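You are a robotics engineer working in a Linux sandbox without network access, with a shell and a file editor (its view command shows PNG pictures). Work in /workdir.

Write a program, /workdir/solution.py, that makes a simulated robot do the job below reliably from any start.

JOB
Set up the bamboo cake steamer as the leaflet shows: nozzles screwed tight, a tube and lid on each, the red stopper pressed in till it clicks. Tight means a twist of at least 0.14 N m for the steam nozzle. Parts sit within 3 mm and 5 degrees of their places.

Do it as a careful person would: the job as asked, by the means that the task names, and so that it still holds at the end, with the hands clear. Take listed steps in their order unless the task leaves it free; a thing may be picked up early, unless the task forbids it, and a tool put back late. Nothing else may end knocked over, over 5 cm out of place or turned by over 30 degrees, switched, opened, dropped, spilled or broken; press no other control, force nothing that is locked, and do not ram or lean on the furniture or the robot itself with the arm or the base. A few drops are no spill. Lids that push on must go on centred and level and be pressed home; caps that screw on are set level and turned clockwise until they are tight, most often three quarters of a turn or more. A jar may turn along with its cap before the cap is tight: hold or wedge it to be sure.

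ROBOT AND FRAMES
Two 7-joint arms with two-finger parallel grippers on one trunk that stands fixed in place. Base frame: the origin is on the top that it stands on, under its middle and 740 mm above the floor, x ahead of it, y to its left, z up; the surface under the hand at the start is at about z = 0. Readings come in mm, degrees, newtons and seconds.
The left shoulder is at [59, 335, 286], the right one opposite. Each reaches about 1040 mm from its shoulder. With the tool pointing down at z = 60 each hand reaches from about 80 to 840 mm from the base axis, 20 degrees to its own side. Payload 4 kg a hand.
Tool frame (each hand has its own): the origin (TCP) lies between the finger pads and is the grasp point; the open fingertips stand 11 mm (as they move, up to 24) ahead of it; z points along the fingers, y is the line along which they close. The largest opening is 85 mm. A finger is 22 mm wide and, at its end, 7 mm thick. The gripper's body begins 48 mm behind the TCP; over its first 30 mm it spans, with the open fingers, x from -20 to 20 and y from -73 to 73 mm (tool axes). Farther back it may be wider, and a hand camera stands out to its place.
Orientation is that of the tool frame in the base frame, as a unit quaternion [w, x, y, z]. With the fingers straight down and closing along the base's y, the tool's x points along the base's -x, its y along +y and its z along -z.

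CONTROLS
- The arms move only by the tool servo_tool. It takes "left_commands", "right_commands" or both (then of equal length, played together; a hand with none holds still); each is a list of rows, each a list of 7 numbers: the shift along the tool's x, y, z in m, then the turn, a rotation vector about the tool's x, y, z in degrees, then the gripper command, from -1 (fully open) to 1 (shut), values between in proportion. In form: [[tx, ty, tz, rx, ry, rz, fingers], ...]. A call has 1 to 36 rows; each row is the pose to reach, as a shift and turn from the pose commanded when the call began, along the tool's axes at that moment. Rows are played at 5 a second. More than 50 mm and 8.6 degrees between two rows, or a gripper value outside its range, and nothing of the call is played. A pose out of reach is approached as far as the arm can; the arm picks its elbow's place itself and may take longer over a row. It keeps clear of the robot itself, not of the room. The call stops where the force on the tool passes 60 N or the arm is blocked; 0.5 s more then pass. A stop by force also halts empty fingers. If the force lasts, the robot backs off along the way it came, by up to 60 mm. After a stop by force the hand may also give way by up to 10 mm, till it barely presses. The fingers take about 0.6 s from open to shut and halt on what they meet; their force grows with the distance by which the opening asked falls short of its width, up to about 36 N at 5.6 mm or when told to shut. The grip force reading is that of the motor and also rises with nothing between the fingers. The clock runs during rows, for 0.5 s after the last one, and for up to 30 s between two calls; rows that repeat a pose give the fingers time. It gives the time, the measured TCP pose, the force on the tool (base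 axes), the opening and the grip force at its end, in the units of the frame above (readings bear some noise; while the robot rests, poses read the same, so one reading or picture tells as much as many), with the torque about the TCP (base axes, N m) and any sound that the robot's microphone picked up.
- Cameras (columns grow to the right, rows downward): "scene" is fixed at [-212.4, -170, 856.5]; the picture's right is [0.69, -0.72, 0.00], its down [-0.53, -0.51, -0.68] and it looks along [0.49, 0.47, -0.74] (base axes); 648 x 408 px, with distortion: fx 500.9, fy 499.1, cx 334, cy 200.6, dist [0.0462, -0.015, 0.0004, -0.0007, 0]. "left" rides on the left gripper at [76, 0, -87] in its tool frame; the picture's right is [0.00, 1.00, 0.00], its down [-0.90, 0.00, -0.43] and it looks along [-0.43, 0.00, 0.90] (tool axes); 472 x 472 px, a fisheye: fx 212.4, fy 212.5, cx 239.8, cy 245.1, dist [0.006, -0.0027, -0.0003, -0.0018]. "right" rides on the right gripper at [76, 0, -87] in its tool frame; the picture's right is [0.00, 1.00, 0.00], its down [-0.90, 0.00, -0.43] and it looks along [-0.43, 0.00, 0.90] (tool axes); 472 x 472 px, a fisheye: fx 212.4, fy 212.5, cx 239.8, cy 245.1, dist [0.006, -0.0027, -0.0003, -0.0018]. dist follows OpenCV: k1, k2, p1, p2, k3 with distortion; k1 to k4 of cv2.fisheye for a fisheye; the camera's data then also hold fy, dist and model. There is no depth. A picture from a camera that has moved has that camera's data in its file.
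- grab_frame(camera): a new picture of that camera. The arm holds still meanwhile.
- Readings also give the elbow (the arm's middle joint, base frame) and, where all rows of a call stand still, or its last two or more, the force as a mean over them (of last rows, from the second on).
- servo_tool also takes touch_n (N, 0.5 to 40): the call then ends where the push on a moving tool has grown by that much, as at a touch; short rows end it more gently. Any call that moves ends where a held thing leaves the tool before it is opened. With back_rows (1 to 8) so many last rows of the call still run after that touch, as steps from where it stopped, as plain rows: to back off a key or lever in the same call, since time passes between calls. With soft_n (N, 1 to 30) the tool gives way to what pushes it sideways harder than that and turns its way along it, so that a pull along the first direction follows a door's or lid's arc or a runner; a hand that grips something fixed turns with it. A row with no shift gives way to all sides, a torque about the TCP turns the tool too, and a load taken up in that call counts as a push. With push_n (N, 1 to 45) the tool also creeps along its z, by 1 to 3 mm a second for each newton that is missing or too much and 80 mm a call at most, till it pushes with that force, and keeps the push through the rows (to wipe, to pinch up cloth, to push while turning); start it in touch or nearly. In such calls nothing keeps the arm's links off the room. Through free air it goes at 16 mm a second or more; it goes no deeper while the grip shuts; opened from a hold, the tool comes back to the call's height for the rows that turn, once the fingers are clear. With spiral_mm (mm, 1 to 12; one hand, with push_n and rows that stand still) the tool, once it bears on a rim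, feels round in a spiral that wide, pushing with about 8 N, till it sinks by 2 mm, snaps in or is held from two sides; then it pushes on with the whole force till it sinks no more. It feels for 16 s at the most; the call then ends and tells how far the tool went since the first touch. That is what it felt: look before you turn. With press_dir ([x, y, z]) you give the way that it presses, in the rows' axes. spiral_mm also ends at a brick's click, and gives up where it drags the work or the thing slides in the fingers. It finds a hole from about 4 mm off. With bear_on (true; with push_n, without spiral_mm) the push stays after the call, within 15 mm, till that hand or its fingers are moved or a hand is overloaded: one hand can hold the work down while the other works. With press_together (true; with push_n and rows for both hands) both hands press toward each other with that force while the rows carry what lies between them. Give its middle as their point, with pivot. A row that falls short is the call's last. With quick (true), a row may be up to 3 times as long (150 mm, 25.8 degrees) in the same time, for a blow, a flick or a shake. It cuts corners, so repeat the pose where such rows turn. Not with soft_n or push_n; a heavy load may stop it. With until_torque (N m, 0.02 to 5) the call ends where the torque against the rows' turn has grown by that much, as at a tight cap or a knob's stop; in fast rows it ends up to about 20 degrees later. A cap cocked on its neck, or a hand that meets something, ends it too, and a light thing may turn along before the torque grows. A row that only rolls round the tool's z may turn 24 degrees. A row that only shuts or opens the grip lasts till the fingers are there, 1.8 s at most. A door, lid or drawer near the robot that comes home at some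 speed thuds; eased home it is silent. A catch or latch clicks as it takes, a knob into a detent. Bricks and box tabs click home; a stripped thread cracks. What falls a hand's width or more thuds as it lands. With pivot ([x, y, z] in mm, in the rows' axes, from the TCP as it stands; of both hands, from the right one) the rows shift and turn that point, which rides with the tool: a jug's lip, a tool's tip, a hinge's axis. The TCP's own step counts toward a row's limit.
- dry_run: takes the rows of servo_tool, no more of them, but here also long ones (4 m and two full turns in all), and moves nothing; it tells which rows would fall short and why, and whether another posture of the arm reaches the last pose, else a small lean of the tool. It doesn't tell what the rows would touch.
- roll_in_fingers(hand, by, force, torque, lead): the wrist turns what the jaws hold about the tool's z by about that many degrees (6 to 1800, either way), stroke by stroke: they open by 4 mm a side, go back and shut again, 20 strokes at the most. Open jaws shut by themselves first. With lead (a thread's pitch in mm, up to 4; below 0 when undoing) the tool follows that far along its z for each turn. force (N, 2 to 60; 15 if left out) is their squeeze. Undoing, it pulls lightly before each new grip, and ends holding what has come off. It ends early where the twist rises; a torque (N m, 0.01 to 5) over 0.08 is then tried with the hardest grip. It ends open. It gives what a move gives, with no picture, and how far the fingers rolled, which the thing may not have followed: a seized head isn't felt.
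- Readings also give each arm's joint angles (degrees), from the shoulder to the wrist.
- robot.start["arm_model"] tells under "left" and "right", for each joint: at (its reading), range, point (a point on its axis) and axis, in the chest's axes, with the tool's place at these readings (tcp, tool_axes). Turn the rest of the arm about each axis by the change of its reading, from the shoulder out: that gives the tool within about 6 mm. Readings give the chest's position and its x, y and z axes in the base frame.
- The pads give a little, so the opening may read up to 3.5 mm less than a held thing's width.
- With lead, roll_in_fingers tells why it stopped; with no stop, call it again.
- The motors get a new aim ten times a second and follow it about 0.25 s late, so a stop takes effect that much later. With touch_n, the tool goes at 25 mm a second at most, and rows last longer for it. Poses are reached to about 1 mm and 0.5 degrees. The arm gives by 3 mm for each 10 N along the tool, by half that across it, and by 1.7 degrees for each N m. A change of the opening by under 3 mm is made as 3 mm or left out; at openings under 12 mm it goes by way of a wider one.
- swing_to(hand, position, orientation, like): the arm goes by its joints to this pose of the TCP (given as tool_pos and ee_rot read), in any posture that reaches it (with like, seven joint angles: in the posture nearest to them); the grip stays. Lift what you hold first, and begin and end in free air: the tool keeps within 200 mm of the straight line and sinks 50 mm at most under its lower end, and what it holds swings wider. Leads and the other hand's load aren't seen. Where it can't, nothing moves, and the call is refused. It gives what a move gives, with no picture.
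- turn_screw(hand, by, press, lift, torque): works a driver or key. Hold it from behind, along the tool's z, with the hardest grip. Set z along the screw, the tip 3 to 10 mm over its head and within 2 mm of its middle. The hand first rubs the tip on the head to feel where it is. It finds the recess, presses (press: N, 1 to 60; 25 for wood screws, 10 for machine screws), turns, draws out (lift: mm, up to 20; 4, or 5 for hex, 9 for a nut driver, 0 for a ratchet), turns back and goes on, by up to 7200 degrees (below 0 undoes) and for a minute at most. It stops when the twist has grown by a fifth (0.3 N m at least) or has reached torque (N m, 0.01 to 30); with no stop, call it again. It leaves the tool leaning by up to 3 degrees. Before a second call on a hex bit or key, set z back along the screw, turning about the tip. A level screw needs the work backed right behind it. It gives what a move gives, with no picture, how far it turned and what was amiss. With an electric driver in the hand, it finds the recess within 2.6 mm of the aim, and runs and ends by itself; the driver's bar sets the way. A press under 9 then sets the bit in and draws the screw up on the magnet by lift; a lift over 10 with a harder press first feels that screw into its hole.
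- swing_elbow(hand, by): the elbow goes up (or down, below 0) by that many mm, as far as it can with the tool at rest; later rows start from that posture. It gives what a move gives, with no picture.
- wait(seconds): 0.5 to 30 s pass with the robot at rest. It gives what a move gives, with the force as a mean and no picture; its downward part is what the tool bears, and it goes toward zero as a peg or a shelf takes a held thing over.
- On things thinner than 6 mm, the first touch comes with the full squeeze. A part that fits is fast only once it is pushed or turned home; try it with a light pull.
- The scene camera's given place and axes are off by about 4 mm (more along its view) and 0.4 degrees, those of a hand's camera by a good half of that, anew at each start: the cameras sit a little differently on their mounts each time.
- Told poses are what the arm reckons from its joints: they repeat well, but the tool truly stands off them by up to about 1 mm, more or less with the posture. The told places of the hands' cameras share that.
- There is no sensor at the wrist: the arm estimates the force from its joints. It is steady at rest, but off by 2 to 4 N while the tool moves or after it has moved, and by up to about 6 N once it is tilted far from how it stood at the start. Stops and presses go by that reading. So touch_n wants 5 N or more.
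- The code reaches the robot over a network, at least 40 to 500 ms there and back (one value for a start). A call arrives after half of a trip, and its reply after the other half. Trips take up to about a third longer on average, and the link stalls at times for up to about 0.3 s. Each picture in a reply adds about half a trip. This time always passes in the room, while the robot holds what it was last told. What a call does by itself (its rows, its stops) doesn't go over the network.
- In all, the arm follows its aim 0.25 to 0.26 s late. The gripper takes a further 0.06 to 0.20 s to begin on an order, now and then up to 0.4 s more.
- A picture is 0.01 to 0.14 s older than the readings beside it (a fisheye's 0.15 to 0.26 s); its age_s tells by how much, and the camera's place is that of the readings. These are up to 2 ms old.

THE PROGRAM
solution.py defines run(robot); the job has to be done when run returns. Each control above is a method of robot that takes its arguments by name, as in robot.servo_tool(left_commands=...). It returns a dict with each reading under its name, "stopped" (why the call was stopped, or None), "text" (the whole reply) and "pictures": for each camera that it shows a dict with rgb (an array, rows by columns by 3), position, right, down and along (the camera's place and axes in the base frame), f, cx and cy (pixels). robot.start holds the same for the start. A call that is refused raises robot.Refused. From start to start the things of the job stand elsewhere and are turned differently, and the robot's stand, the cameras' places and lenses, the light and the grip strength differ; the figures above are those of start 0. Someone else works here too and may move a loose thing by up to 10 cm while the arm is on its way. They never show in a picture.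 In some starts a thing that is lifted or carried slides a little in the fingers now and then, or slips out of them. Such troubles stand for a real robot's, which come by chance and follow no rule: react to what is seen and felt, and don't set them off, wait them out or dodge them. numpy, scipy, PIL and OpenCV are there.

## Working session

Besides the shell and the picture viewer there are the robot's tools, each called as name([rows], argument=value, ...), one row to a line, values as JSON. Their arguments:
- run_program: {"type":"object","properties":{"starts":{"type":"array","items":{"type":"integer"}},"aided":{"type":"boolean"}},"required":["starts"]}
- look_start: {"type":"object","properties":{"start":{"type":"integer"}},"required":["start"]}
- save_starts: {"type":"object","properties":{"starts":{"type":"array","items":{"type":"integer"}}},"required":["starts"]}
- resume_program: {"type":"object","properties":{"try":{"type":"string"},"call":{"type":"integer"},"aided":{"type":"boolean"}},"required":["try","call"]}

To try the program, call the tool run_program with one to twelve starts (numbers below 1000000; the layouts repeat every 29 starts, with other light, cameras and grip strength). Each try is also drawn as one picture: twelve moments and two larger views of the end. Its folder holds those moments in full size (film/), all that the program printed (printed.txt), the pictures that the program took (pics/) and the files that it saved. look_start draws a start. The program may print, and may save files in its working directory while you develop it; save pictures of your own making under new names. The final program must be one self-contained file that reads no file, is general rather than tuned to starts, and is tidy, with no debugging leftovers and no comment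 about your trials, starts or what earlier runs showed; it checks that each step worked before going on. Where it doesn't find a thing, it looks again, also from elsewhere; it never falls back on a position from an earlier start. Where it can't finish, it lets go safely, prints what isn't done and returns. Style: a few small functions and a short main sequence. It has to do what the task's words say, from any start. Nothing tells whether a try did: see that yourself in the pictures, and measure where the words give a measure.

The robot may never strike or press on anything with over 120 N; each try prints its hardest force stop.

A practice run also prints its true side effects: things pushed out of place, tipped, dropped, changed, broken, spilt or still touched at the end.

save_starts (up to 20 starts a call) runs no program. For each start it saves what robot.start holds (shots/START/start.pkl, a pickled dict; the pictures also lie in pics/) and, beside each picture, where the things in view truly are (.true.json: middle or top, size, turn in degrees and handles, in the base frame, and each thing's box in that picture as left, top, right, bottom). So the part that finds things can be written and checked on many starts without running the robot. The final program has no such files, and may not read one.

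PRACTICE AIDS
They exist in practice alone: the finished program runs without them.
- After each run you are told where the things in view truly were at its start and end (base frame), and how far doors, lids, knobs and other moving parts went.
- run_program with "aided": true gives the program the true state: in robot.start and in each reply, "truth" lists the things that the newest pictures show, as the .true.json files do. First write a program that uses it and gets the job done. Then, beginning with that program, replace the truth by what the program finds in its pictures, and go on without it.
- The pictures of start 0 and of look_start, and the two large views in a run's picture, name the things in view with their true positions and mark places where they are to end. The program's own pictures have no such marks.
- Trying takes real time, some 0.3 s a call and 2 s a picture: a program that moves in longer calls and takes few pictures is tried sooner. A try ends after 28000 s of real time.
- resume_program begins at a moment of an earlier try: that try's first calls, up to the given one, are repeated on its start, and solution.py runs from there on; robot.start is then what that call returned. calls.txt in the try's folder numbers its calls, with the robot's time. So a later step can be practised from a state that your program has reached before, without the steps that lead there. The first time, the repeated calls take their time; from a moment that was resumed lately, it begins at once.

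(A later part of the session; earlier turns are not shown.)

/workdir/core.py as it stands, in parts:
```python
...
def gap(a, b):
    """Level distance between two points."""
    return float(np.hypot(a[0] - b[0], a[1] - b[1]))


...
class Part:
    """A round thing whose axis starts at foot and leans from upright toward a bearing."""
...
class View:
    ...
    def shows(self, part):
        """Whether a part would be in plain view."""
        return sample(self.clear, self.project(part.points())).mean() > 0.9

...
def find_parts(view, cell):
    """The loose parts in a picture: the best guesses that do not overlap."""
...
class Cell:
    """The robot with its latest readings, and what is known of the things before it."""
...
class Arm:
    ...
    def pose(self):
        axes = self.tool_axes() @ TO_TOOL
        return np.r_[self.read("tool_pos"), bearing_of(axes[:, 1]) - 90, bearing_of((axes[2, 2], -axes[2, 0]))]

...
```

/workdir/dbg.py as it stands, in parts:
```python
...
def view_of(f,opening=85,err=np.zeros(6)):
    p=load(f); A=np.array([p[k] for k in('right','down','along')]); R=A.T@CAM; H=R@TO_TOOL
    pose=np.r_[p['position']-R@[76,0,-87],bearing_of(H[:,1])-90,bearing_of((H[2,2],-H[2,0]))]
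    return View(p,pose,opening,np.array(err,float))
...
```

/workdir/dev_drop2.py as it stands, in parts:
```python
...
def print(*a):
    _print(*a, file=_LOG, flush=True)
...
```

run_program(starts=[400,401,402,403,404,405,406,407,408,409,410,411], aided=false)

```text
start 400: the program ran to its end; ended at 771 s after 262 calls; force stops 0; side effects: none; picture: runs/030_start400/film.png
truly, at the start (base frame, mm): steam chest middle [388.0, -271.0, 48.0], turned -81.0 degrees; bamboo tube middle [370.0, 26.0, 40.0], turned 128.0 degrees; tube lid middle [398.0, -553.0, 17.0], turned -33.0 degrees; bamboo tube middle [196.0, -79.0, 40.0], turned -45.0 degrees; tube lid middle [161.0, -282.0, 17.0], turned 72.0 degrees; bamboo tube middle [406.0, -640.0, 40.0], turned -5.0 degrees; tube lid middle [265.0, 10.0, 17.0], turned -55.0 degrees; steam nozzle middle [76.0, -141.0, 14.0], turned -132.0 degrees; steam nozzle middle [297.0, -544.0, 14.0], turned 22.0 degrees; steam nozzle middle [140.0, -3.0, 14.0], turned -68.0 degrees; filler stopper middle [251.0, -406.0, 15.0], turned -167.0 degrees; leaflet middle [647.0, -312.0, 133.0], turned -82.0 degrees; grated palm sugar jar middle [710.0, 120.0, 55.0], turned -96.0 degrees
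truly, at the end (base frame, mm): steam chest middle [388.0, -271.0, 48.0], turned -81.0 degrees; bamboo tube middle [370.0, -160.0, 126.0], turned 87.0 degrees; tube lid middle [396.0, -321.0, 175.0], turned 30.0 degrees; bamboo tube middle [383.0, -240.0, 126.0], turned 180.0 degrees; tube lid middle [384.0, -240.0, 175.0], turned 81.0 degrees; bamboo tube middle [396.0, -322.0, 126.0], turned 70.0 degrees; tube lid middle [370.0, -160.0, 175.0], turned -70.0 degrees; steam nozzle middle [383.0, -241.0, 95.0], turned -97.0 degrees; steam nozzle middle [397.0, -322.0, 95.0], turned 17.0 degrees; steam nozzle middle [370.0, -160.0, 95.0], turned -106.0 degrees; filler stopper middle [409.0, -395.0, 98.0], turned -178.0 degrees; leaflet middle [647.0, -312.0, 133.0], turned -82.0 degrees
fit tube 2 - the tube is not in the fingers

start 401: the program ran to its end; ended at 688 s after 262 calls; force stops 0; side effects: none; picture: runs/030_start401/film.png
truly, at the start (base frame, mm): steam chest middle [445.0, 145.0, 48.0], turned -98.0 degrees; bamboo tube middle [362.0, 432.0, 40.0], turned -11.0 degrees; tube lid middle [180.0, -117.0, 17.0], turned 41.0 degrees; bamboo tube middle [191.0, 404.0, 40.0], turned 38.0 degrees; tube lid middle [290.0, -112.0, 17.0], turned -14.0 degrees; bamboo tube middle [420.0, -196.0, 40.0], turned -164.0 degrees; tube lid middle [486.0, 390.0, 17.0], turned 85.0 degrees; steam nozzle middle [233.0, 62.0, 14.0], turned -132.0 degrees; steam nozzle middle [279.0, -25.0, 14.0], turned -83.0 degrees; steam nozzle middle [357.0, 510.0, 14.0], turned -11.0 degrees; filler stopper middle [257.0, 201.0, 15.0], turned -87.0 degrees; grated palm sugar jar middle [710.0, 470.0, 55.0], turned -96.0 degrees; coarse rice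 flour box middle [730.0, 600.0, 80.0], turned -82.0 degrees; leaflet middle [692.0, 45.0, 133.0], turned -90.0 degrees
truly, at the end (base frame, mm): steam chest middle [445.0, 145.0, 48.0], turned -98.0 degrees; bamboo tube middle [461.0, 256.0, 126.0], turned -82.0 degrees; tube lid middle [438.0, 93.0, 175.0], turned 103.0 degrees; bamboo tube middle [449.0, 174.0, 126.0], turned -16.0 degrees; tube lid middle [448.0, 174.0, 175.0], turned 32.0 degrees; bamboo tube middle [438.0, 93.0, 126.0], turned -124.0 degrees; tube lid middle [461.0, 255.0, 175.0], turned 10.0 degrees; steam nozzle middle [449.0, 174.0, 95.0], turned -101.0 degrees; steam nozzle middle [438.0, 93.0, 95.0], turned -38.0 degrees; steam nozzle middle [460.0, 256.0, 95.0], turned -53.0 degrees; filler stopper middle [428.0, 20.0, 98.0], turned -114.0 degrees; grated palm sugar jar middle [710.0, 470.0, 55.0], turned -96.0 degrees; coarse rice flour box middle [730.0, 600.0, 80.0], turned -82.0 degrees; kopitiam cup middle [697.0, -432.0, 33.0], turned -60.0 degrees
fit tube 2 - it needs a new grip

start 402: the program ran to its end; ended at 703 s after 248 calls; force stops 0; side effects: none; picture: runs/030_start402/film.png
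truly, at the start (base frame, mm): steam chest middle [293.0, 536.0, 48.0], turned -117.0 degrees; bamboo tube middle [286.0, 35.0, 40.0], turned -177.0 degrees; tube lid middle [538.0, 471.0, 17.0], turned -132.0 degrees; bamboo tube middle [108.0, 78.0, 40.0], turned -47.0 degrees; tube lid middle [404.0, 352.0, 17.0], turned -64.0 degrees; bamboo tube middle [589.0, 422.0, 40.0], turned 95.0 degrees; tube lid middle [87.0, 190.0, 17.0], turned -166.0 degrees; steam nozzle middle [334.0, 141.0, 14.0], turned -159.0 degrees; steam nozzle middle [423.0, 195.0, 14.0], turned -66.0 degrees; steam nozzle middle [213.0, 197.0, 14.0], turned -4.0 degrees; filler stopper middle [459.0, 442.0, 15.0], turned -36.0 degrees
truly, at the end (base frame, mm): steam chest middle [293.0, 536.0, 48.0], turned -117.0 degrees; bamboo tube middle [270.0, 489.0, 126.0], turned -64.0 degrees; tube lid middle [343.0, 635.0, 175.0], turned -94.0 degrees; bamboo tube middle [306.0, 563.0, 126.0], turned -29.0 degrees; tube lid middle [306.0, 562.0, 175.0], turned -71.0 degrees; bamboo tube middle [343.0, 636.0, 126.0], turned 101.0 degrees; tube lid middle [269.0, 488.0, 175.0], turned -101.0 degrees; steam nozzle middle [270.0, 490.0, 95.0], turned 156.0 degrees; steam nozzle middle [306.0, 563.0, 95.0], turned 3.0 degrees; steam nozzle middle [343.0, 636.0, 95.0], turned 156.0 degrees; filler stopper middle [236.0, 423.0, 98.0], turned -46.0 degrees; leaflet middle [-6.0, 603.0, 133.0], turned 44.0 degrees
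fit lid 1 - it needs a new grip

start 403: the program ran to its end; ended at 693 s after 256 calls; force stops 0; side effects: none; picture: runs/030_start403/film.png
truly, at the start (base frame, mm): steam chest middle [402.0, 158.0, 48.0], turned -96.0 degrees; bamboo tube middle [177.0, 309.0, 40.0], turned -87.0 degrees; tube lid middle [136.0, 112.0, 17.0], turned -151.0 degrees; bamboo tube middle [463.0, 565.0, 40.0], turned 54.0 degrees; tube lid middle [200.0, 40.0, 17.0], turned -2.0 degrees; bamboo tube middle [200.0, -44.0, 40.0], turned 179.0 degrees; tube lid middle [273.0, 569.0, 17.0], turned -149.0 degrees; steam nozzle middle [133.0, 193.0, 14.0], turned -171.0 degrees; steam nozzle middle [395.0, -109.0, 14.0], turned 102.0 degrees; steam nozzle middle [432.0, 412.0, 14.0], turned -51.0 degrees; filler stopper middle [258.0, 238.0, 15.0], turned -82.0 degrees; leaflet middle [655.0, 73.0, 133.0], turned -81.0 degrees; coarse rice flour box middle [730.0, 650.0, 80.0], turned -82.0 degrees; grated palm sugar jar middle [710.0, 520.0, 55.0], turned -96.0 degrees
truly, at the end (base frame, mm): steam chest middle [402.0, 158.0, 48.0], turned -96.0 degrees; bamboo tube middle [406.0, 188.0, 126.0], turned -130.0 degrees; tube lid middle [406.0, 189.0, 175.0], turned -125.0 degrees; bamboo tube middle [414.0, 270.0, 126.0], turned -30.0 degrees; tube lid middle [398.0, 106.0, 175.0], turned 59.0 degrees; bamboo tube middle [397.0, 107.0, 126.0], turned -150.0 degrees; tube lid middle [414.0, 271.0, 175.0], turned 131.0 degrees; filler stopper middle [390.0, 33.0, 98.0], turned -112.0 degrees; grated palm sugar jar middle [710.0, 520.0, 55.0], turned -96.0 degrees; coarse rice flour box middle [730.0, 650.0, 80.0], turned -82.0 degrees

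start 404: the program ran to its end; ended at 759 s after 262 calls; force stops 0; side effects: none; picture: runs/030_start404/film.png
truly, at the start (base frame, mm): steam chest middle [388.0, 12.0, 48.0], turned -90.0 degrees; bamboo tube middle [236.0, 334.0, 40.0], turned -95.0 degrees; tube lid middle [240.0, -203.0, 17.0], turned -43.0 degrees; bamboo tube middle [439.0, 274.0, 40.0], turned 139.0 degrees; tube lid middle [298.0, -394.0, 17.0], turned -175.0 degrees; bamboo tube middle [406.0, -352.0, 40.0], turned -141.0 degrees; tube lid middle [102.0, -14.0, 17.0], turned 55.0 degrees; steam nozzle middle [248.0, 270.0, 14.0], turned 95.0 degrees; steam nozzle middle [160.0, -150.0, 14.0], turned -123.0 degrees; steam nozzle middle [345.0, 254.0, 14.0], turned 16.0 degrees; filler stopper middle [194.0, 29.0, 15.0], turned -32.0 degrees; leaflet middle [641.0, 75.0, 133.0], turned -79.0 degrees; kopitiam cup middle [697.0, -532.0, 33.0], turned -60.0 degrees
truly, at the end (base frame, mm): steam chest middle [388.0, 12.0, 48.0], turned -90.0 degrees; bamboo tube middle [387.0, 123.0, 126.0], turned 85.0 degrees; tube lid middle [387.0, 42.0, 175.0], turned -80.0 degrees; bamboo tube middle [388.0, 42.0, 126.0], turned 117.0 degrees; tube lid middle [387.0, -40.0, 175.0], turned -55.0 degrees; bamboo tube middle [388.0, -40.0, 126.0], turned -79.0 degrees; tube lid middle [388.0, 123.0, 175.0], turned 57.0 degrees; steam nozzle middle [387.0, 124.0, 95.0], turned 31.0 degrees; steam nozzle middle [388.0, -40.0, 95.0], turned -84.0 degrees; steam nozzle middle [388.0, 42.0, 95.0], turned -7.0 degrees; filler stopper middle [388.0, -114.0, 98.0], turned -93.0 degrees; kopitiam cup middle [697.0, -532.0, 33.0], turned -60.0 degrees; coarse rice flour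 box middle [730.0, 500.0, 80.0], turned -82.0 degrees
fit lid 1 - the lid is not in the fingers

start 405: the program ran to its end; ended at 686 s after 242 calls; force stops 0; side effects: none; picture: runs/030_start405/film.png
truly, at the start (base frame, mm): steam chest middle [425.0, -91.0, 48.0], turned -94.0 degrees; bamboo tube middle [411.0, 196.0, 40.0], turned -122.0 degrees; tube lid middle [201.0, -236.0, 17.0], turned -165.0 degrees; bamboo tube middle [140.0, 162.0, 40.0], turned -67.0 degrees; tube lid middle [262.0, 175.0, 17.0], turned -9.0 degrees; bamboo tube middle [165.0, -42.0, 40.0], turned -37.0 degrees; tube lid middle [225.0, 282.0, 17.0], turned -178.0 degrees; steam nozzle middle [445.0, 358.0, 14.0], turned -41.0 degrees; steam nozzle middle [470.0, -343.0, 14.0], turned 160.0 degrees; steam nozzle middle [282.0, 89.0, 14.0], turned 57.0 degrees; filler stopper middle [250.0, -160.0, 15.0], turned 73.0 degrees; leaflet middle [655.0, -107.0, 133.0], turned -92.0 degrees
truly, at the end (base frame, mm): steam chest middle [425.0, -91.0, 48.0], turned -94.0 degrees; bamboo tube middle [432.0, 22.0, 126.0], turned -156.0 degrees; tube lid middle [422.0, -143.0, 175.0], turned -133.0 degrees; bamboo tube middle [427.0, -61.0, 126.0], turned -62.0 degrees; tube lid middle [427.0, -61.0, 175.0], turned -14.0 degrees; bamboo tube middle [422.0, -142.0, 126.0], turned -7.0 degrees; tube lid middle [433.0, 22.0, 175.0], turned 98.0 degrees; steam nozzle middle [432.0, 21.0, 95.0], turned -91.0 degrees; steam nozzle middle [421.0, -143.0, 95.0], turned 23.0 degrees; filler stopper middle [416.0, -216.0, 98.0], turned 43.0 degrees; kopitiam cup middle [697.0, -582.0, 33.0], turned -60.0 degrees; coarse rice flour box middle [730.0, 450.0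, 80.0], turned -82.0 degrees

start 406: the program ran to its end; ended at 795 s after 288 calls; force stops 0; side effects: none; picture: runs/030_start406/film.png
truly, at the start (base frame, mm): steam chest middle [375.0, 278.0, 48.0], turned -96.0 degrees; bamboo tube middle [310.0, 564.0, 40.0], turned -14.0 degrees; tube lid middle [58.0, 142.0, 17.0], turned 155.0 degrees; bamboo tube middle [490.0, 523.0, 40.0], turned -115.0 degrees; tube lid middle [129.0, 208.0, 17.0], turned 79.0 degrees; bamboo tube middle [250.0, -38.0, 40.0], turned 17.0 degrees; tube lid middle [212.0, 146.0, 17.0], turned 20.0 degrees; steam nozzle middle [215.0, 427.0, 14.0], turned -8.0 degrees; steam nozzle middle [339.0, -49.0, 14.0], turned -117.0 degrees; steam nozzle middle [197.0, 526.0, 14.0], turned -176.0 degrees; filler stopper middle [202.0, 228.0, 15.0], turned -145.0 degrees; leaflet middle [642.0, 204.0, 133.0], turned -105.0 degrees
truly, at the end (base frame, mm): steam chest middle [375.0, 278.0, 48.0], turned -96.0 degrees; bamboo tube middle [388.0, 390.0, 126.0], turned -49.0 degrees; tube lid middle [370.0, 227.0, 175.0], turned 116.0 degrees; bamboo tube middle [379.0, 308.0, 126.0], turned -147.0 degrees; tube lid middle [388.0, 390.0, 175.0], turned 79.0 degrees; bamboo tube middle [370.0, 226.0, 126.0], turned 76.0 degrees; tube lid middle [379.0, 309.0, 175.0], turned 52.0 degrees; steam nozzle middle [378.0, 308.0, 95.0], turned 145.0 degrees; steam nozzle middle [369.0, 226.0, 95.0], turned -129.0 degrees; steam nozzle middle [387.0, 389.0, 95.0], turned 75.0 degrees; filler stopper middle [361.0, 153.0, 98.0], turned -159.0 degrees; grated palm sugar jar middle [710.0, 620.0, 55.0], turned -96.0 degrees
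fit nozzle 2 - it needs a new grip
fit lid 3 - it needs a new grip

start 407: the program ran to its end; ended at 741 s after 279 calls; force stops 0; side effects: none; picture: runs/030_start407/film.png
truly, at the start (base frame, mm): steam chest middle [383.0, 41.0, 48.0], turned 96.0 degrees; bamboo tube middle [351.0, 297.0, 40.0], turned -45.0 degrees; tube lid middle [280.0, -229.0, 17.0], turned 73.0 degrees; bamboo tube middle [178.0, 380.0, 40.0], turned 3.0 degrees; tube lid middle [87.0, -153.0, 17.0], turned 135.0 degrees; bamboo tube middle [204.0, -101.0, 40.0], turned 85.0 degrees; tube lid middle [130.0, 31.0, 17.0], turned -103.0 degrees; steam nozzle middle [217.0, -30.0, 14.0], turned -150.0 degrees; steam nozzle middle [109.0, -79.0, 14.0], turned 94.0 degrees; steam nozzle middle [219.0, 78.0, 14.0], turned -117.0 degrees; filler stopper middle [346.0, -224.0, 15.0], turned 44.0 degrees; leaflet middle [618.0, 31.0, 133.0], turned -88.0 degrees
truly, at the end (base frame, mm): steam chest middle [383.0, 41.0, 48.0], turned 96.0 degrees; bamboo tube middle [386.0, 12.0, 126.0], turned -72.0 degrees; tube lid middle [394.0, -70.0, 175.0], turned 103.0 degrees; bamboo tube middle [378.0, 93.0, 126.0], turned -176.0 degrees; tube lid middle [386.0, 11.0, 175.0], turned -161.0 degrees; bamboo tube middle [394.0, -71.0, 126.0], turned 130.0 degrees; tube lid middle [378.0, 93.0, 175.0], turned -102.0 degrees; steam nozzle middle [386.0, 11.0, 95.0], turned -103.0 degrees; steam nozzle middle [395.0, -70.0, 95.0], turned 75.0 degrees; steam nozzle middle [378.0, 93.0, 95.0], turned -116.0 degrees; filler stopper middle [370.0, 166.0, 98.0], turned 103.0 degrees; coarse rice flour box middle [680.0, 550.0, 80.0], turned -82.0 degrees; kopitiam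 cup middle [647.0, -482.0, 33.0], turned -60.0 degrees; grated palm sugar jar middle [660.0, 420.0, 55.0], turned -96.0 degrees
fit nozzle 3 - the nozzle is not in the fingers
fit tube 1 - it needs a new grip

start 408: the program ran to its end; ended at 746 s after 288 calls; force stops 0; side effects: none; picture: runs/030_start408/film.png
truly, at the start (base frame, mm): steam chest middle [423.0, 286.0, 48.0], turned 103.0 degrees; bamboo tube middle [501.0, 558.0, 40.0], turned 49.0 degrees; tube lid middle [298.0, -68.0, 17.0], turned -30.0 degrees; bamboo tube middle [177.0, 263.0, 40.0], turned -151.0 degrees; tube lid middle [523.0, -116.0, 17.0], turned 27.0 degrees; bamboo tube middle [220.0, -95.0, 40.0], turned -37.0 degrees; tube lid middle [405.0, 26.0, 17.0], turned 66.0 degrees; steam nozzle middle [99.0, 427.0, 14.0], turned -176.0 degrees; steam nozzle middle [258.0, -199.0, 14.0], turned 6.0 degrees; steam nozzle middle [294.0, 16.0, 14.0], turned 90.0 degrees; filler stopper middle [111.0, 65.0, 15.0], turned -59.0 degrees; leaflet middle [675.0, 245.0, 133.0], turned -87.0 degrees; kopitiam cup middle [697.0, -382.0, 33.0], turned -60.0 degrees
truly, at the end (base frame, mm): steam chest middle [423.0, 286.0, 48.0], turned 103.0 degrees; bamboo tube middle [412.0, 337.0, 126.0], turned -94.0 degrees; tube lid middle [430.0, 257.0, 175.0], turned 26.0 degrees; bamboo tube middle [430.0, 256.0, 126.0], turned -176.0 degrees; tube lid middle [449.0, 177.0, 175.0], turned 64.0 degrees; bamboo tube middle [448.0, 176.0, 126.0], turned 30.0 degrees; tube lid middle [413.0, 337.0, 175.0], turned 113.0 degrees; steam nozzle middle [412.0, 336.0, 95.0], turned 180.0 degrees; steam nozzle middle [448.0, 176.0, 95.0], turned 83.0 degrees; steam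 nozzle middle [430.0, 256.0, 95.0], turned 145.0 degrees; filler stopper middle [396.0, 409.0, 98.0], turned 19.0 degrees; grated palm sugar jar middle [710.0, 520.0, 55.0], turned -96.0 degrees; coarse rice flour box middle [730.0, 650.0, 80.0], turned -82.0 degrees
fit nozzle 1 - it needs a new grip
fit tube 1 - it needs a new grip

start 409: the program ran to its end; ended at 829 s after 305 calls; force stops 0; side effects: none; picture: runs/030_start409/film.png
truly, at the start (base frame, mm): steam chest middle [376.0, 43.0, 48.0], turned -84.0 degrees; bamboo tube middle [442.0, 304.0, 40.0], turned 88.0 degrees; tube lid middle [219.0, -2.0, 17.0], turned 0.0 degrees; bamboo tube middle [220.0, 295.0, 40.0], turned 76.0 degrees; tube lid middle [129.0, 38.0, 17.0], turned -37.0 degrees; bamboo tube middle [244.0, -333.0, 40.0], turned 118.0 degrees; tube lid middle [119.0, -46.0, 17.0], turned 98.0 degrees; steam nozzle middle [205.0, 157.0, 14.0], turned -129.0 degrees; steam nozzle middle [225.0, -128.0, 14.0], turned 132.0 degrees; steam nozzle middle [68.0, -141.0, 14.0], turned -107.0 degrees; filler stopper middle [471.0, -203.0, 15.0], turned 49.0 degrees; leaflet middle [631.0, 46.0, 133.0], turned -88.0 degrees
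truly, at the end (base frame, mm): steam chest middle [376.0, 43.0, 48.0], turned -84.0 degrees; bamboo tube middle [364.0, 155.0, 126.0], turned 43.0 degrees; tube lid middle [374.0, 73.0, 175.0], turned 7.0 degrees; bamboo tube middle [373.0, 73.0, 126.0], turned -22.0 degrees; tube lid middle [365.0, 156.0, 175.0], turned -47.0 degrees; bamboo tube middle [381.0, -8.0, 126.0], turned -159.0 degrees; tube lid middle [382.0, -8.0, 175.0], turned 132.0 degrees; steam nozzle middle [364.0, 155.0, 95.0], turned -156.0 degrees; steam nozzle middle [373.0, 73.0, 95.0], turned -165.0 degrees; steam nozzle middle [381.0, -9.0, 95.0], turned -58.0 degrees; filler stopper middle [388.0, -82.0, 98.0], turned 61.0 degrees; coarse rice flour box middle [730.0, 550.0, 80.0], turned -82.0 degrees; kopitiam cup middle [697.0, -482.0, 33.0], turned -60.0 degrees; grated palm sugar jar middle [710.0, 420.0, 55.0], turned -96.0 degrees
fit nozzle 3 - the nozzle is not in the fingers
fit tube 1 - the tube is not in the fingers
fit tube 1 - it needs a new grip
fit tube 1 - it needs a new grip

start 410: the program ran to its end; ended at 686 s after 248 calls; force stops 0; side effects: none; picture: runs/030_start410/film.png
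truly, at the start (base frame, mm): steam chest middle [361.0, 48.0, 48.0], turned -92.0 degrees; bamboo tube middle [326.0, 418.0, 40.0], turned 131.0 degrees; tube lid middle [128.0, -16.0, 17.0], turned -152.0 degrees; bamboo tube middle [420.0, 330.0, 40.0], turned -115.0 degrees; tube lid middle [225.0, -46.0, 17.0], turned 120.0 degrees; bamboo tube middle [414.0, -278.0, 40.0], turned -86.0 degrees; tube lid middle [307.0, 309.0, 17.0], turned -89.0 degrees; steam nozzle middle [201.0, 233.0, 14.0], turned 141.0 degrees; steam nozzle middle [283.0, -224.0, 14.0], turned -151.0 degrees; steam nozzle middle [125.0, 103.0, 14.0], turned -146.0 degrees; filler stopper middle [210.0, 54.0, 15.0], turned -2.0 degrees; leaflet middle [599.0, 129.0, 133.0], turned -80.0 degrees; grated palm sugar jar middle [710.0, 420.0, 55.0], turned -96.0 degrees
truly, at the end (base frame, mm): steam chest middle [361.0, 48.0, 48.0], turned -92.0 degrees; bamboo tube middle [365.0, 161.0, 126.0], turned 75.0 degrees; tube lid middle [362.0, 79.0, 175.0], turned -149.0 degrees; bamboo tube middle [362.0, 78.0, 126.0], turned -146.0 degrees; tube lid middle [359.0, -2.0, 175.0], turned 161.0 degrees; bamboo tube middle [358.0, -3.0, 126.0], turned -23.0 degrees; tube lid middle [364.0, 161.0, 175.0], turned -162.0 degrees; filler stopper middle [356.0, -78.0, 98.0], turned -48.0 degrees; coarse rice flour box middle [730.0, 550.0, 80.0], turned -82.0 degrees; kopitiam cup middle [697.0, -482.0, 33.0], turned -60.0 degrees; grated palm sugar jar middle [710.0, 420.0, 55.0], turned -96.0 degrees

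start 411: the program ran to its end; ended at 479 s after 173 calls; force stops 0; side effects: none; picture: runs/030_start411/film.png
truly, at the start (base frame, mm): steam chest middle [450.0, 155.0, 48.0], turned 82.0 degrees; bamboo tube middle [233.0, 621.0, 40.0], turned -144.0 degrees; tube lid middle [247.0, -158.0, 17.0], turned -9.0 degrees; bamboo tube middle [165.0, 288.0, 40.0], turned 57.0 degrees; tube lid middle [278.0, 288.0, 17.0], turned -61.0 degrees; bamboo tube middle [273.0, 56.0, 40.0], turned 148.0 degrees; tube lid middle [197.0, 423.0, 17.0], turned 155.0 degrees; steam nozzle middle [458.0, 507.0, 14.0], turned -165.0 degrees; steam nozzle middle [151.0, 200.0, 14.0], turned 47.0 degrees; steam nozzle middle [48.0, 172.0, 14.0], turned 100.0 degrees; filler stopper middle [278.0, 209.0, 15.0], turned 179.0 degrees; grated palm sugar jar middle [710.0, 620.0, 55.0], turned -96.0 degrees; coarse rice flour box middle [730.0, 750.0, 80.0], turned -82.0 degrees; leaflet middle [690.0, 282.0, 133.0], turned -89.0 degrees
truly, at the end (base frame, mm): steam chest middle [450.0, 155.0, 48.0], turned 82.0 degrees; bamboo tube middle [233.0, 621.0, 40.0], turned -144.0 degrees; tube lid middle [247.0, -158.0, 17.0], turned -9.0 degrees; bamboo tube middle [165.0, 288.0, 40.0], turned 57.0 degrees; tube lid middle [278.0, 288.0, 17.0], turned -61.0 degrees; bamboo tube middle [273.0, 56.0, 40.0], turned 148.0 degrees; tube lid middle [197.0, 423.0, 17.0], turned 155.0 degrees; steam nozzle middle [446.0, 126.0, 95.0], turned 120.0 degrees; steam nozzle middle [435.0, 44.0, 95.0], turned 17.0 degrees; steam nozzle middle [12.0, 263.0, 14.0], turned 106.0 degrees; filler stopper middle [467.0, 280.0, 98.0], turned -156.0 degrees; grated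 palm sugar jar middle [710.0, 620.0, 55.0], turned -96.0 degrees
fit nozzle 3 - the nozzle is not in the fingers
fit nozzle 1 - no nozzle is found within reach
Not done: the nozzle on seat 1
Not done: the tube on seat 3
Not done: the tube on seat 2
Not done: the tube on seat 1
Not done: the lid on seat 3
Not done: the lid on seat 2
Not done: the lid on seat 1
```

View /workdir/runs/030_start411/film.png

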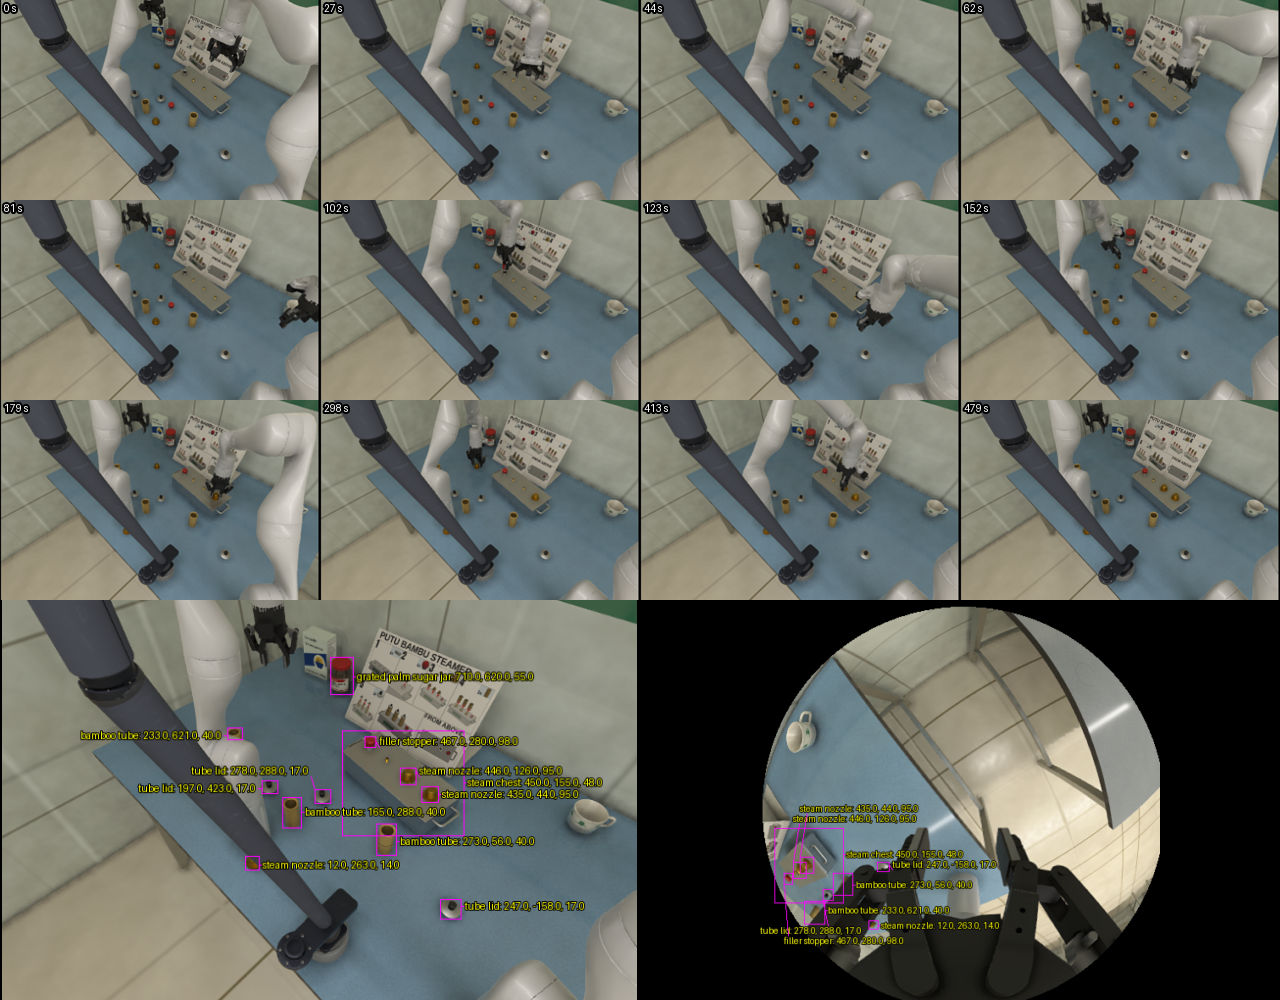

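```bash
cd /workdir; cat > t48.py <<'E'
from logs import *
cell=Cell.__new__(Cell); cell.chest,cell.stacks,cell.upset=np.array([450,155,82.]),[['neck','stopper'],['stud'],['stud'],['stud']],{'nozzle'}
P=Part('nozzle',(12,263,0))
for f in sorted(glob.glob('runs/030_start411/pics/*_[lr]*.png'))[14:]:
    v=view_of(f,60)
    print(f[-13:-4],v.pose.round(),'shows',v.shows(P),'dist',round(gap(P.middle,v.eye)),[(p.kind,p.middle.round(),p.lean) for p in find_parts(v,cell) if gap(p.middle,P.middle)<60] if v.shows(P) else '')
E
python t48.py
```

```text
083_right [  51.  170.  116. -219.  -10.] shows True dist 56 []
090_right [  51.  170.  260. -219.  -10.] shows True dist 56 [('nozzle', array([ 12., 263.,  14.]), 0.0)]
/098_left [447. 499. 117. -14. -19.] shows False dist 528 
104_right [151. 198. 116.  64.   0.] shows True dist 172 [('nozzle', array([ 11., 264.,  14.]), 0.0)]
110_right [395.  20. 145.  30.   0.] shows True dist 494 []
130_right [435.  45. 177.  -3.  -0.] shows False dist 545 
/135_left [455. 507. 115.  15.  -0.] shows False dist 580 
/141_left [423. 165. 146. -60.   0.] shows False dist 477 
/162_left [445. 127. 177. -73.  -0.] shows False dist 500 
/165_left [430. 162. 310. -24.   0.] shows False dist 505 
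/168_left [408. -19. 310. -45.   0.] shows False dist 562 
/171_left [454. 343. 309.   1.   0.] shows False dist 525 
/174_left [362. 542. 300.  35.   0.] shows False dist 523 
/178_left [384. 274. 299. -10.   0.] shows True dist 448 [('nozzle', array([ 15., 264.,  14.]), 0.0)]
/181_left [222.  45. 301. -60.   0.] shows True dist 377 [('nozzle', array([ 15., 260.,  17.]), 109.0)]
/184_left [531. 111. 300. -25.   0.] shows False dist 617 
/189_left [172. 640. 301.  70.   0.] shows False dist 486 
195_right [ 362. -542.  300.  -35.   -0.] shows False dist 943 
198_right [ 384. -272.  299.   10.    0.] shows True dist 687 []
201_right [224. -45. 300.  60.   0.] shows True dist 348 [('nozzle', array([ 14., 261.,  17.]), 109.0)]
204_right [ 531. -109.  301.   25.    0.] shows True dist 679 []
```

```bash
cd /workdir && wc -l solution.py && cat src/a_head.py && cat src/d_arm.py
```

```text
1178 solution.py
"""Sets up the bamboo cake steamer in the leaflet's order: stopper, nozzles, tubes, lids.

Lengths are in mm and angles in degrees. A hand's own frame has x toward its camera, y along the closing
line and z toward the wrist. Its pose is [x, y, z, yaw, pitch]: yaw is the bearing of the camera side,
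and pitch leans the hand about the closing line (above 0 with the camera side down).
"""
from collections import namedtuple
from functools import lru_cache
from itertools import islice, product
from math import cos, radians, sin

import cv2
import numpy as np
from scipy.ndimage import map_coordinates, maximum_filter
from scipy.optimize import least_squares
from scipy.spatial.transform import Rotation

# Every part is round: a stack of bands (lower height, its radius, upper height, its radius, colour).
BANDS = {
    "stopper": [(0, 8, 3, 10.2, "dark"), (3, 10.2, 11.7, 10.2, "dark"), (11.7, 15.3, 26, 15.3, "red"),
                (26, 15.3, 29, 12.2, "red")],
    "nozzle": [(0, 20.5, 5, 20.5, "yellow"), (5, 13.7, 21, 13.7, "yellow"), (21, 13.7, 27, 10.5, "yellow")],
    "tube": [(-0.1, 14.8, -0.1, 14.8, "dark"), (0, 20.5, 80, 20.5, "bamboo"), (80.1, 14.8, 80.1, 14.8, "dark")],
    "lid": [(0, 12, 9, 12, "steel"), (9, 22.5, 10.3, 22.5, "steel"), (10.3, 22.5, 16.5, 7.5, "steel"),
            (16.5, 7.5, 34, 7.5, "knob")],
    "stud": [(0, 5, 10, 5, "brass"), (10, 5, 12, 3.5, "brass")],
    "neck": [(11.5, 11, 11.5, 11, "dark")],
}

# For each loose kind: how many there are; the least score at which it counts as seen; the height and width
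# of its grip when it stands, and when it has fallen; the other leans at which it can rest; the lean from
# which it rights itself; the turn after which it is alike end for end; and the height of its foot when it
# is just set on its seat.
Kind = namedtuple("Kind", "count seen grip width waist girth rests rights period set_on")
KINDS = {"stopper": Kind(1, 0.2, 24.0, 31.7, 15, 31.7, (90, 62, 180), 16, 360, 84.0),
         "nozzle": Kind(3, 0.42, 19.0, 28.6, 4, 42.0, (109, 180), 48, 360, 86.0),
         "tube": Kind(3, 0.38, 60.0, 41.6, 40, 41.6, (90,), 14, 180, 87.0),
         "lid": Kind(3, 0.33, 29.5, 16.4, 9, 45.0, (123, 180), 32, 360, 159.0)}

# The chest: its top plate, its seats along it (the filler neck, then three studs), the height of each
# thing's foot when it is home, the colour and height of the blob by which each shows from afar, and
# what goes on each.
PLATE_Z, PLATE_HALF, HANDLE_Z, HANDLE_HALF = 81.0, (162.0, 73.0), 62.0, (192.0, 38.0)
SEATS = (127.0, 53.0, -29.0, -111.0)
HOME = {"neck": 81.0, "stud": 81.0, "stopper": 83.0, "nozzle": 81.5, "tube": 87.0, "lid": 159.0}
BLOBS = {"stud": ("brass", 87), "nozzle": ("yellow", 93), "tube": ("dark", 167), "lid": ("knob", 185)}
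TAKES = {"neck": "stopper", "stud": "nozzle", "nozzle": "tube", "tube": "lid"}

# How a part can hang cocked on its seat: its lean, and how far its middle is then aside and up.
COCKED = {"stopper": [(22, 3, 4.5)], "nozzle": [(30, 12, 3.5)]}

# The robot: upper arm, forearm, wrist to TCP, and its stand as (x, y, yaw, half length, half width, rim, top).
UPPER_ARM, FOREARM, HAND = 420.8, 314.4, 309.5
STAND = [(-13, 0, 0, 87, 25, 0, 105), (0, 0, 0, 0, 0, 50, 85), (-40, 0, 0, 40, 0, 25, 900)]
TO_TOOL = np.diag([1.0, -1.0, -1.0])

# How far a hand can pitch either way with its fingertips on the table: at best, and nearly anywhere.
PITCH_RANGE, EASY_PITCH = (-58, 43), (-22, 43)

# Places on the table where a part might be put down, and points round such a place.
SPOTS = np.array(list(product(range(120, 601, 30), range(-600, 601, 30), [0.0])))
RING = np.array([(45 * np.cos(angle), 45 * np.sin(angle), 0) for angle in np.radians(range(0, 360, 20))])

# The nozzles' thread pitch, and the twist (N m) to which they are screwed.
LEAD, TIGHT = 1.5, 0.25

ATTEMPTS = 20


class Setback(Exception):
    """A step went wrong in a way that another attempt may mend."""


class Unfinished(Exception):
    """The job cannot be taken further."""


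# ---------------------------------------------------------------- an arm

class Arm:
    def __init__(self, cell, side):
        self.cell, self.side, self.sign = cell, side, 1 if side == "left" else -1
        self.shoulder = np.array([60.0, 330.0 * self.sign, 286.0])
        self.across = np.array([0.0, -660.0 * self.sign, 0.0])
        self.parking = self.outpost(35, 370, 300)
        self.camera_error, self.asked_opening, self.misses = np.zeros(6), 85.0, []
        self.held = self.origin = None

    def read(self, name):
        return np.float64(self.cell.readings[f"{self.side}_{name}"])

    def tool_axes(self):
        return Rotation.from_quat(np.roll(self.read("ee_rot"), -1)).as_matrix()

    def pose(self):
        axes = self.tool_axes() @ TO_TOOL
        return np.r_[self.read("tool_pos"), bearing_of(axes[:, 1]) - 90, bearing_of((axes[2, 2], -axes[2, 0]))]

    def outpost(self, bearing, radius, z):
        """The pose straight down at a bearing from the shoulder, counted toward the arm's own side."""
        return np.r_[(self.shoulder + radius * heading(self.sign * bearing))[:2], z, self.sign * bearing, 0]

    def wrist(self, pose):
        """The wrist as seen from the shoulder."""
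        return pose[:3] + HAND * turn(*pose[3:])[:, 2] - self.shoulder

    def strays(self, pose):
        """Whether the hand or the wrist would be so far from the robot and the chest that a wall may be near."""
        areas = [((150, 0), 590)] + ([] if self.cell.chest is None else [(self.cell.chest, 650)])
        return any(all(gap(point, centre) > radius for centre, radius in areas)
                   for point in (pose, self.shoulder + self.wrist(pose)))

    def joints(self, pose):
        """The joint angles for a pose with the elbow straight up, or None if it is out of easy reach."""
        wrist = self.wrist(pose)
        span, bearing = np.linalg.norm(wrist), bearing_of(wrist)
        if not 255 < span < 705 or not -88 < self.sign * bearing < 125 or gap(wrist, self.across) < 140:
            return None
        elbow = np.degrees(np.arccos((span ** 2 - UPPER_ARM ** 2 - FOREARM ** 2) / (2 * UPPER_ARM * FOREARM)))
        shoulder = np.degrees(np.arccos(wrist[2] / span) - np.arcsin(FOREARM / span * np.sin(np.radians(elbow))))
        rest = turn(bearing, shoulder + elbow).T @ turn(*pose[3:]) @ np.diag([-1, 1, -1])
        twist, roll = bearing_of(rest[:, 2]), bearing_of((-rest[2, 0], rest[2, 1]))
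        bend = np.degrees(np.arccos(np.clip(rest[2, 2], -1, 1)))
        if bend > 110 or abs(twist) > 100 or abs(roll) > 150:
            return None
        return np.array([-self.sign * bearing, shoulder, 0, elbow, self.sign * twist, bend, self.sign * roll])

    def strain(self, pose, joints):
        """How awkward a pose is: far rolled or twisted, stretched out, close to the other arm, or missed before."""
        (_, _, _, elbow, twist, _, roll), wrist = np.abs(joints), self.wrist(pose)
        return (0.1 * abs(joints[6] - self.read("joint angles")[6]) + 0.3 * max(roll - 100, 0) + 0.3 * twist
                + 0.5 * max(55 - elbow, 0) + 0.5 * max(260 - gap(wrist, self.across), 0)
                + max(-self.sign * pose[1] - 380, 0) + 300 * sum(gap(wrist, miss) < 60 for miss in self.misses))

    def stances(self, held, part):
        """The poses in easy reach that put what is held in a part's place, each with its cost."""
        for yaw in part.bearing + np.arange(0, 360, 15):
            pose, askew = pose_for(held, part, yaw), abs(swerve(part, yaw))
            spans = askew < 40 or part.kind != "tube" or endwise(part, yaw)
            joints = self.joints(pose) if spans and PITCH_RANGE[0] - 1 < pose[4] < PITCH_RANGE[1] + 1 else None
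            if joints is not None and not self.strays(pose):
                yield self.strain(pose, joints) + 5 * askew + 250 * (askew > 20), pose

    def stance(self, held, part, opening, away):
        """The best of those poses that has room and can be raised by away: (cost, pose)."""
        ways, best = sorted(self.stances(held, part), key=lambda way: way[0]), (np.inf, None)
        obstacles, margin = self.cell.obstacles(self, part) if ways else None, 4 if part.lean else 7
        for cost, pose in ways:
            clear = raised(pose, *away)
            hand = np.vstack(hand_blocks(85 if endwise(part, pose[3]) else opening, cut=10))
            if cost < best[0] and self.joints(clear) is not None and (least := room(hand, pose, obstacles)) > margin:
                least = min(least, room(hand, clear, obstacles),
                            room(held.points(), clear, obstacles) + 12 * (not away[1]))
                beyond = self.cell.behind(pose[:3] + hand @ turn(*pose[3:]).T).max()
                cost += 3 * max(30 - least, 0) + 600 * (least < 7) + max(beyond - 130, 0)
                best = (cost, pose) if least > margin and cost < best[0] else best
        return best

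    def course(self, goal):
        """Poses on the way to a goal. The wrist keeps off the shoulders, and a far roll is made near upright."""
        start, roll = self.pose(), -self.sign * self.read("joint angles")[6]
        a, b = self.wrist(start), self.wrist(goal)
        keys = [(*a[:2], start[2], roll + wrap(start[3] - bearing_of(a) - roll), start[4]),
                (*b[:2], goal[2], wrap(goal[3] - bearing_of(b)), goal[4])]
        if gap(a, b) > 100 or abs(keys[1][3] - keys[0][3]) > 30:
            keys[1:1] = [(*np.multiply(key[:2], min(600 / np.hypot(*key[:2]), 1)), *key[2:4], np.clip(key[4], -11, 11))
                         for key in keys if abs(key[4]) > 11 or np.hypot(*key[:2]) > 600]
        for step in in_steps(np.array(keys), 38, 7.4):
            wrist, (z, roll, pitch) = step[:2].copy(), step[2:]
            for shoulder in np.zeros(2), self.across[:2]:
                keep = min(265, gap(a, shoulder), gap(b, shoulder))
                wrist += (wrist - shoulder) * max(keep / gap(wrist, shoulder) - 1, 0)
            yaw = bearing_of(wrist) + roll
            yield np.r_[wrist + (self.shoulder - HAND * turn(yaw, pitch)[:, 2])[:2], z, yaw, pitch]

    def route(self, goal):
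        """Poses that lead to a goal: up, across over all that is in the way, and down."""
        poses = np.array(list(self.course(goal)))
        points = np.vstack(hand_blocks(self.read("opening")) + ([self.held.points()] if self.held else []))
        obstacles = self.cell.obstacles(self)
        obstacles = np.array([*obstacles[obstacles[:, 6] < 300], *self.cell.leaflet()])
        least = np.where(obstacles[:, 6] == 0, 45 if self.held else 92, 18)
        for pose in poses:
            beside, above = distances(pose[:3] + points @ turn(*pose[3:]).T, obstacles)
            pose[2] += max((least - above)[beside < 22].max(), 0)
        steps = np.abs(np.subtract.outer(np.arange(len(poses)), np.arange(len(poses))))
        poses[:, 2] = (poses[:, 2] - 30 * np.maximum(steps - 1, 0)).max(axis=1)
        return np.array([*poses, goal])

    def servo(self, poses, **options):
        """Plays one row for each pose."""
        axes, origin = self.tool_axes(), self.read("tool_pos")
        rows = [[*((pose[:3] - origin) @ axes / 1000),
                 *Rotation.from_matrix(axes.T @ turn(*pose[3:]) @ TO_TOOL).as_rotvec(degrees=True),
                 max(1 - 2 * self.asked_opening / 85, -1)] for pose in poses]
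        reply = self.cell.call("servo_tool", **{f"{self.side}_commands": np.array(rows).tolist()}, **options)
        self.check_hold()
        return reply

    def follow(self, corners, **options):
        """Goes in straight lines through poses. Tells whether something stopped it."""
        corners = np.array([self.pose(), *corners])
        corners[:, 3] = np.unwrap(corners[:, 3], period=360)
        poses = in_steps(corners, 45, 7.6)
        return any(self.servo(poses[first:first + 20], **options)["stopped"]
                   for first in range(1, len(poses), 20) if self.is_at(poses[first - 1], 5))

    def is_at(self, pose, within):
        off = self.pose() - pose
        return np.linalg.norm(off[:3]) < within and np.hypot(wrap(off[3]), off[4]) < within

    def swing(self, pose):
        """Goes to a pose by the joints, ending with the elbow straight up."""
        orientation = np.roll(Rotation.from_matrix(turn(*pose[3:]) @ TO_TOOL).as_quat(), 1)
        self.cell.call("swing_to", hand=self.side, position=pose[:3].tolist(), orientation=orientation.tolist(),
                       like=self.joints(pose).tolist())

    def go(self, pose):
        """Travels to a pose, once the other arm is out of the way."""
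        for other in self.cell.arms:
            if other is not self and pose is not self.parking and not other.is_at(other.parking, 30):
                other.go(other.parking)
        self.cell.working = self
        for _ in range(3):
            route = self.route(pose)
            if self.follow(route) or np.linalg.norm(self.read("contact_force")) > 9:
                self.misses.append(self.wrist(pose))
                passed = np.argmin(np.linalg.norm(route[:, :3] - self.pose()[:3], axis=1))
                self.follow(route[:passed][:-4:-1])
                raise Setback("the arm met something on its way")
            if abs(self.read("joint angles")[2]) > 30:
                self.cell.call("swing_elbow", hand=self.side, by=100)
            if self.is_at(pose, 4):
                return
        self.misses.append(self.wrist(pose))
        self.follow([raised(self.pose(), max(340 - self.pose()[2], 0))])
        self.swing(raised(self.parking, 40))
        raise Setback("the arm does not get there")

    def set_fingers(self, opening):
        self.asked_opening = opening
        self.servo([self.pose()])

    def check_hold(self):
        if self.held and (self.read("opening") < 10 or "left the tool" in str(self.cell.readings.get("stopped"))):
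            kind, self.held = self.held.kind, None
            self.cell.upset.add(kind)
            raise Setback(f"the {kind} is not in the fingers")

    def view(self, picture):
        return View(picture, self.pose(), self.read("opening"), self.camera_error)

    def look(self):
        self.cell.call("wait", seconds=0.5)
        return self.view(self.cell.call("grab_frame", camera=self.side)["pictures"][self.side])
```

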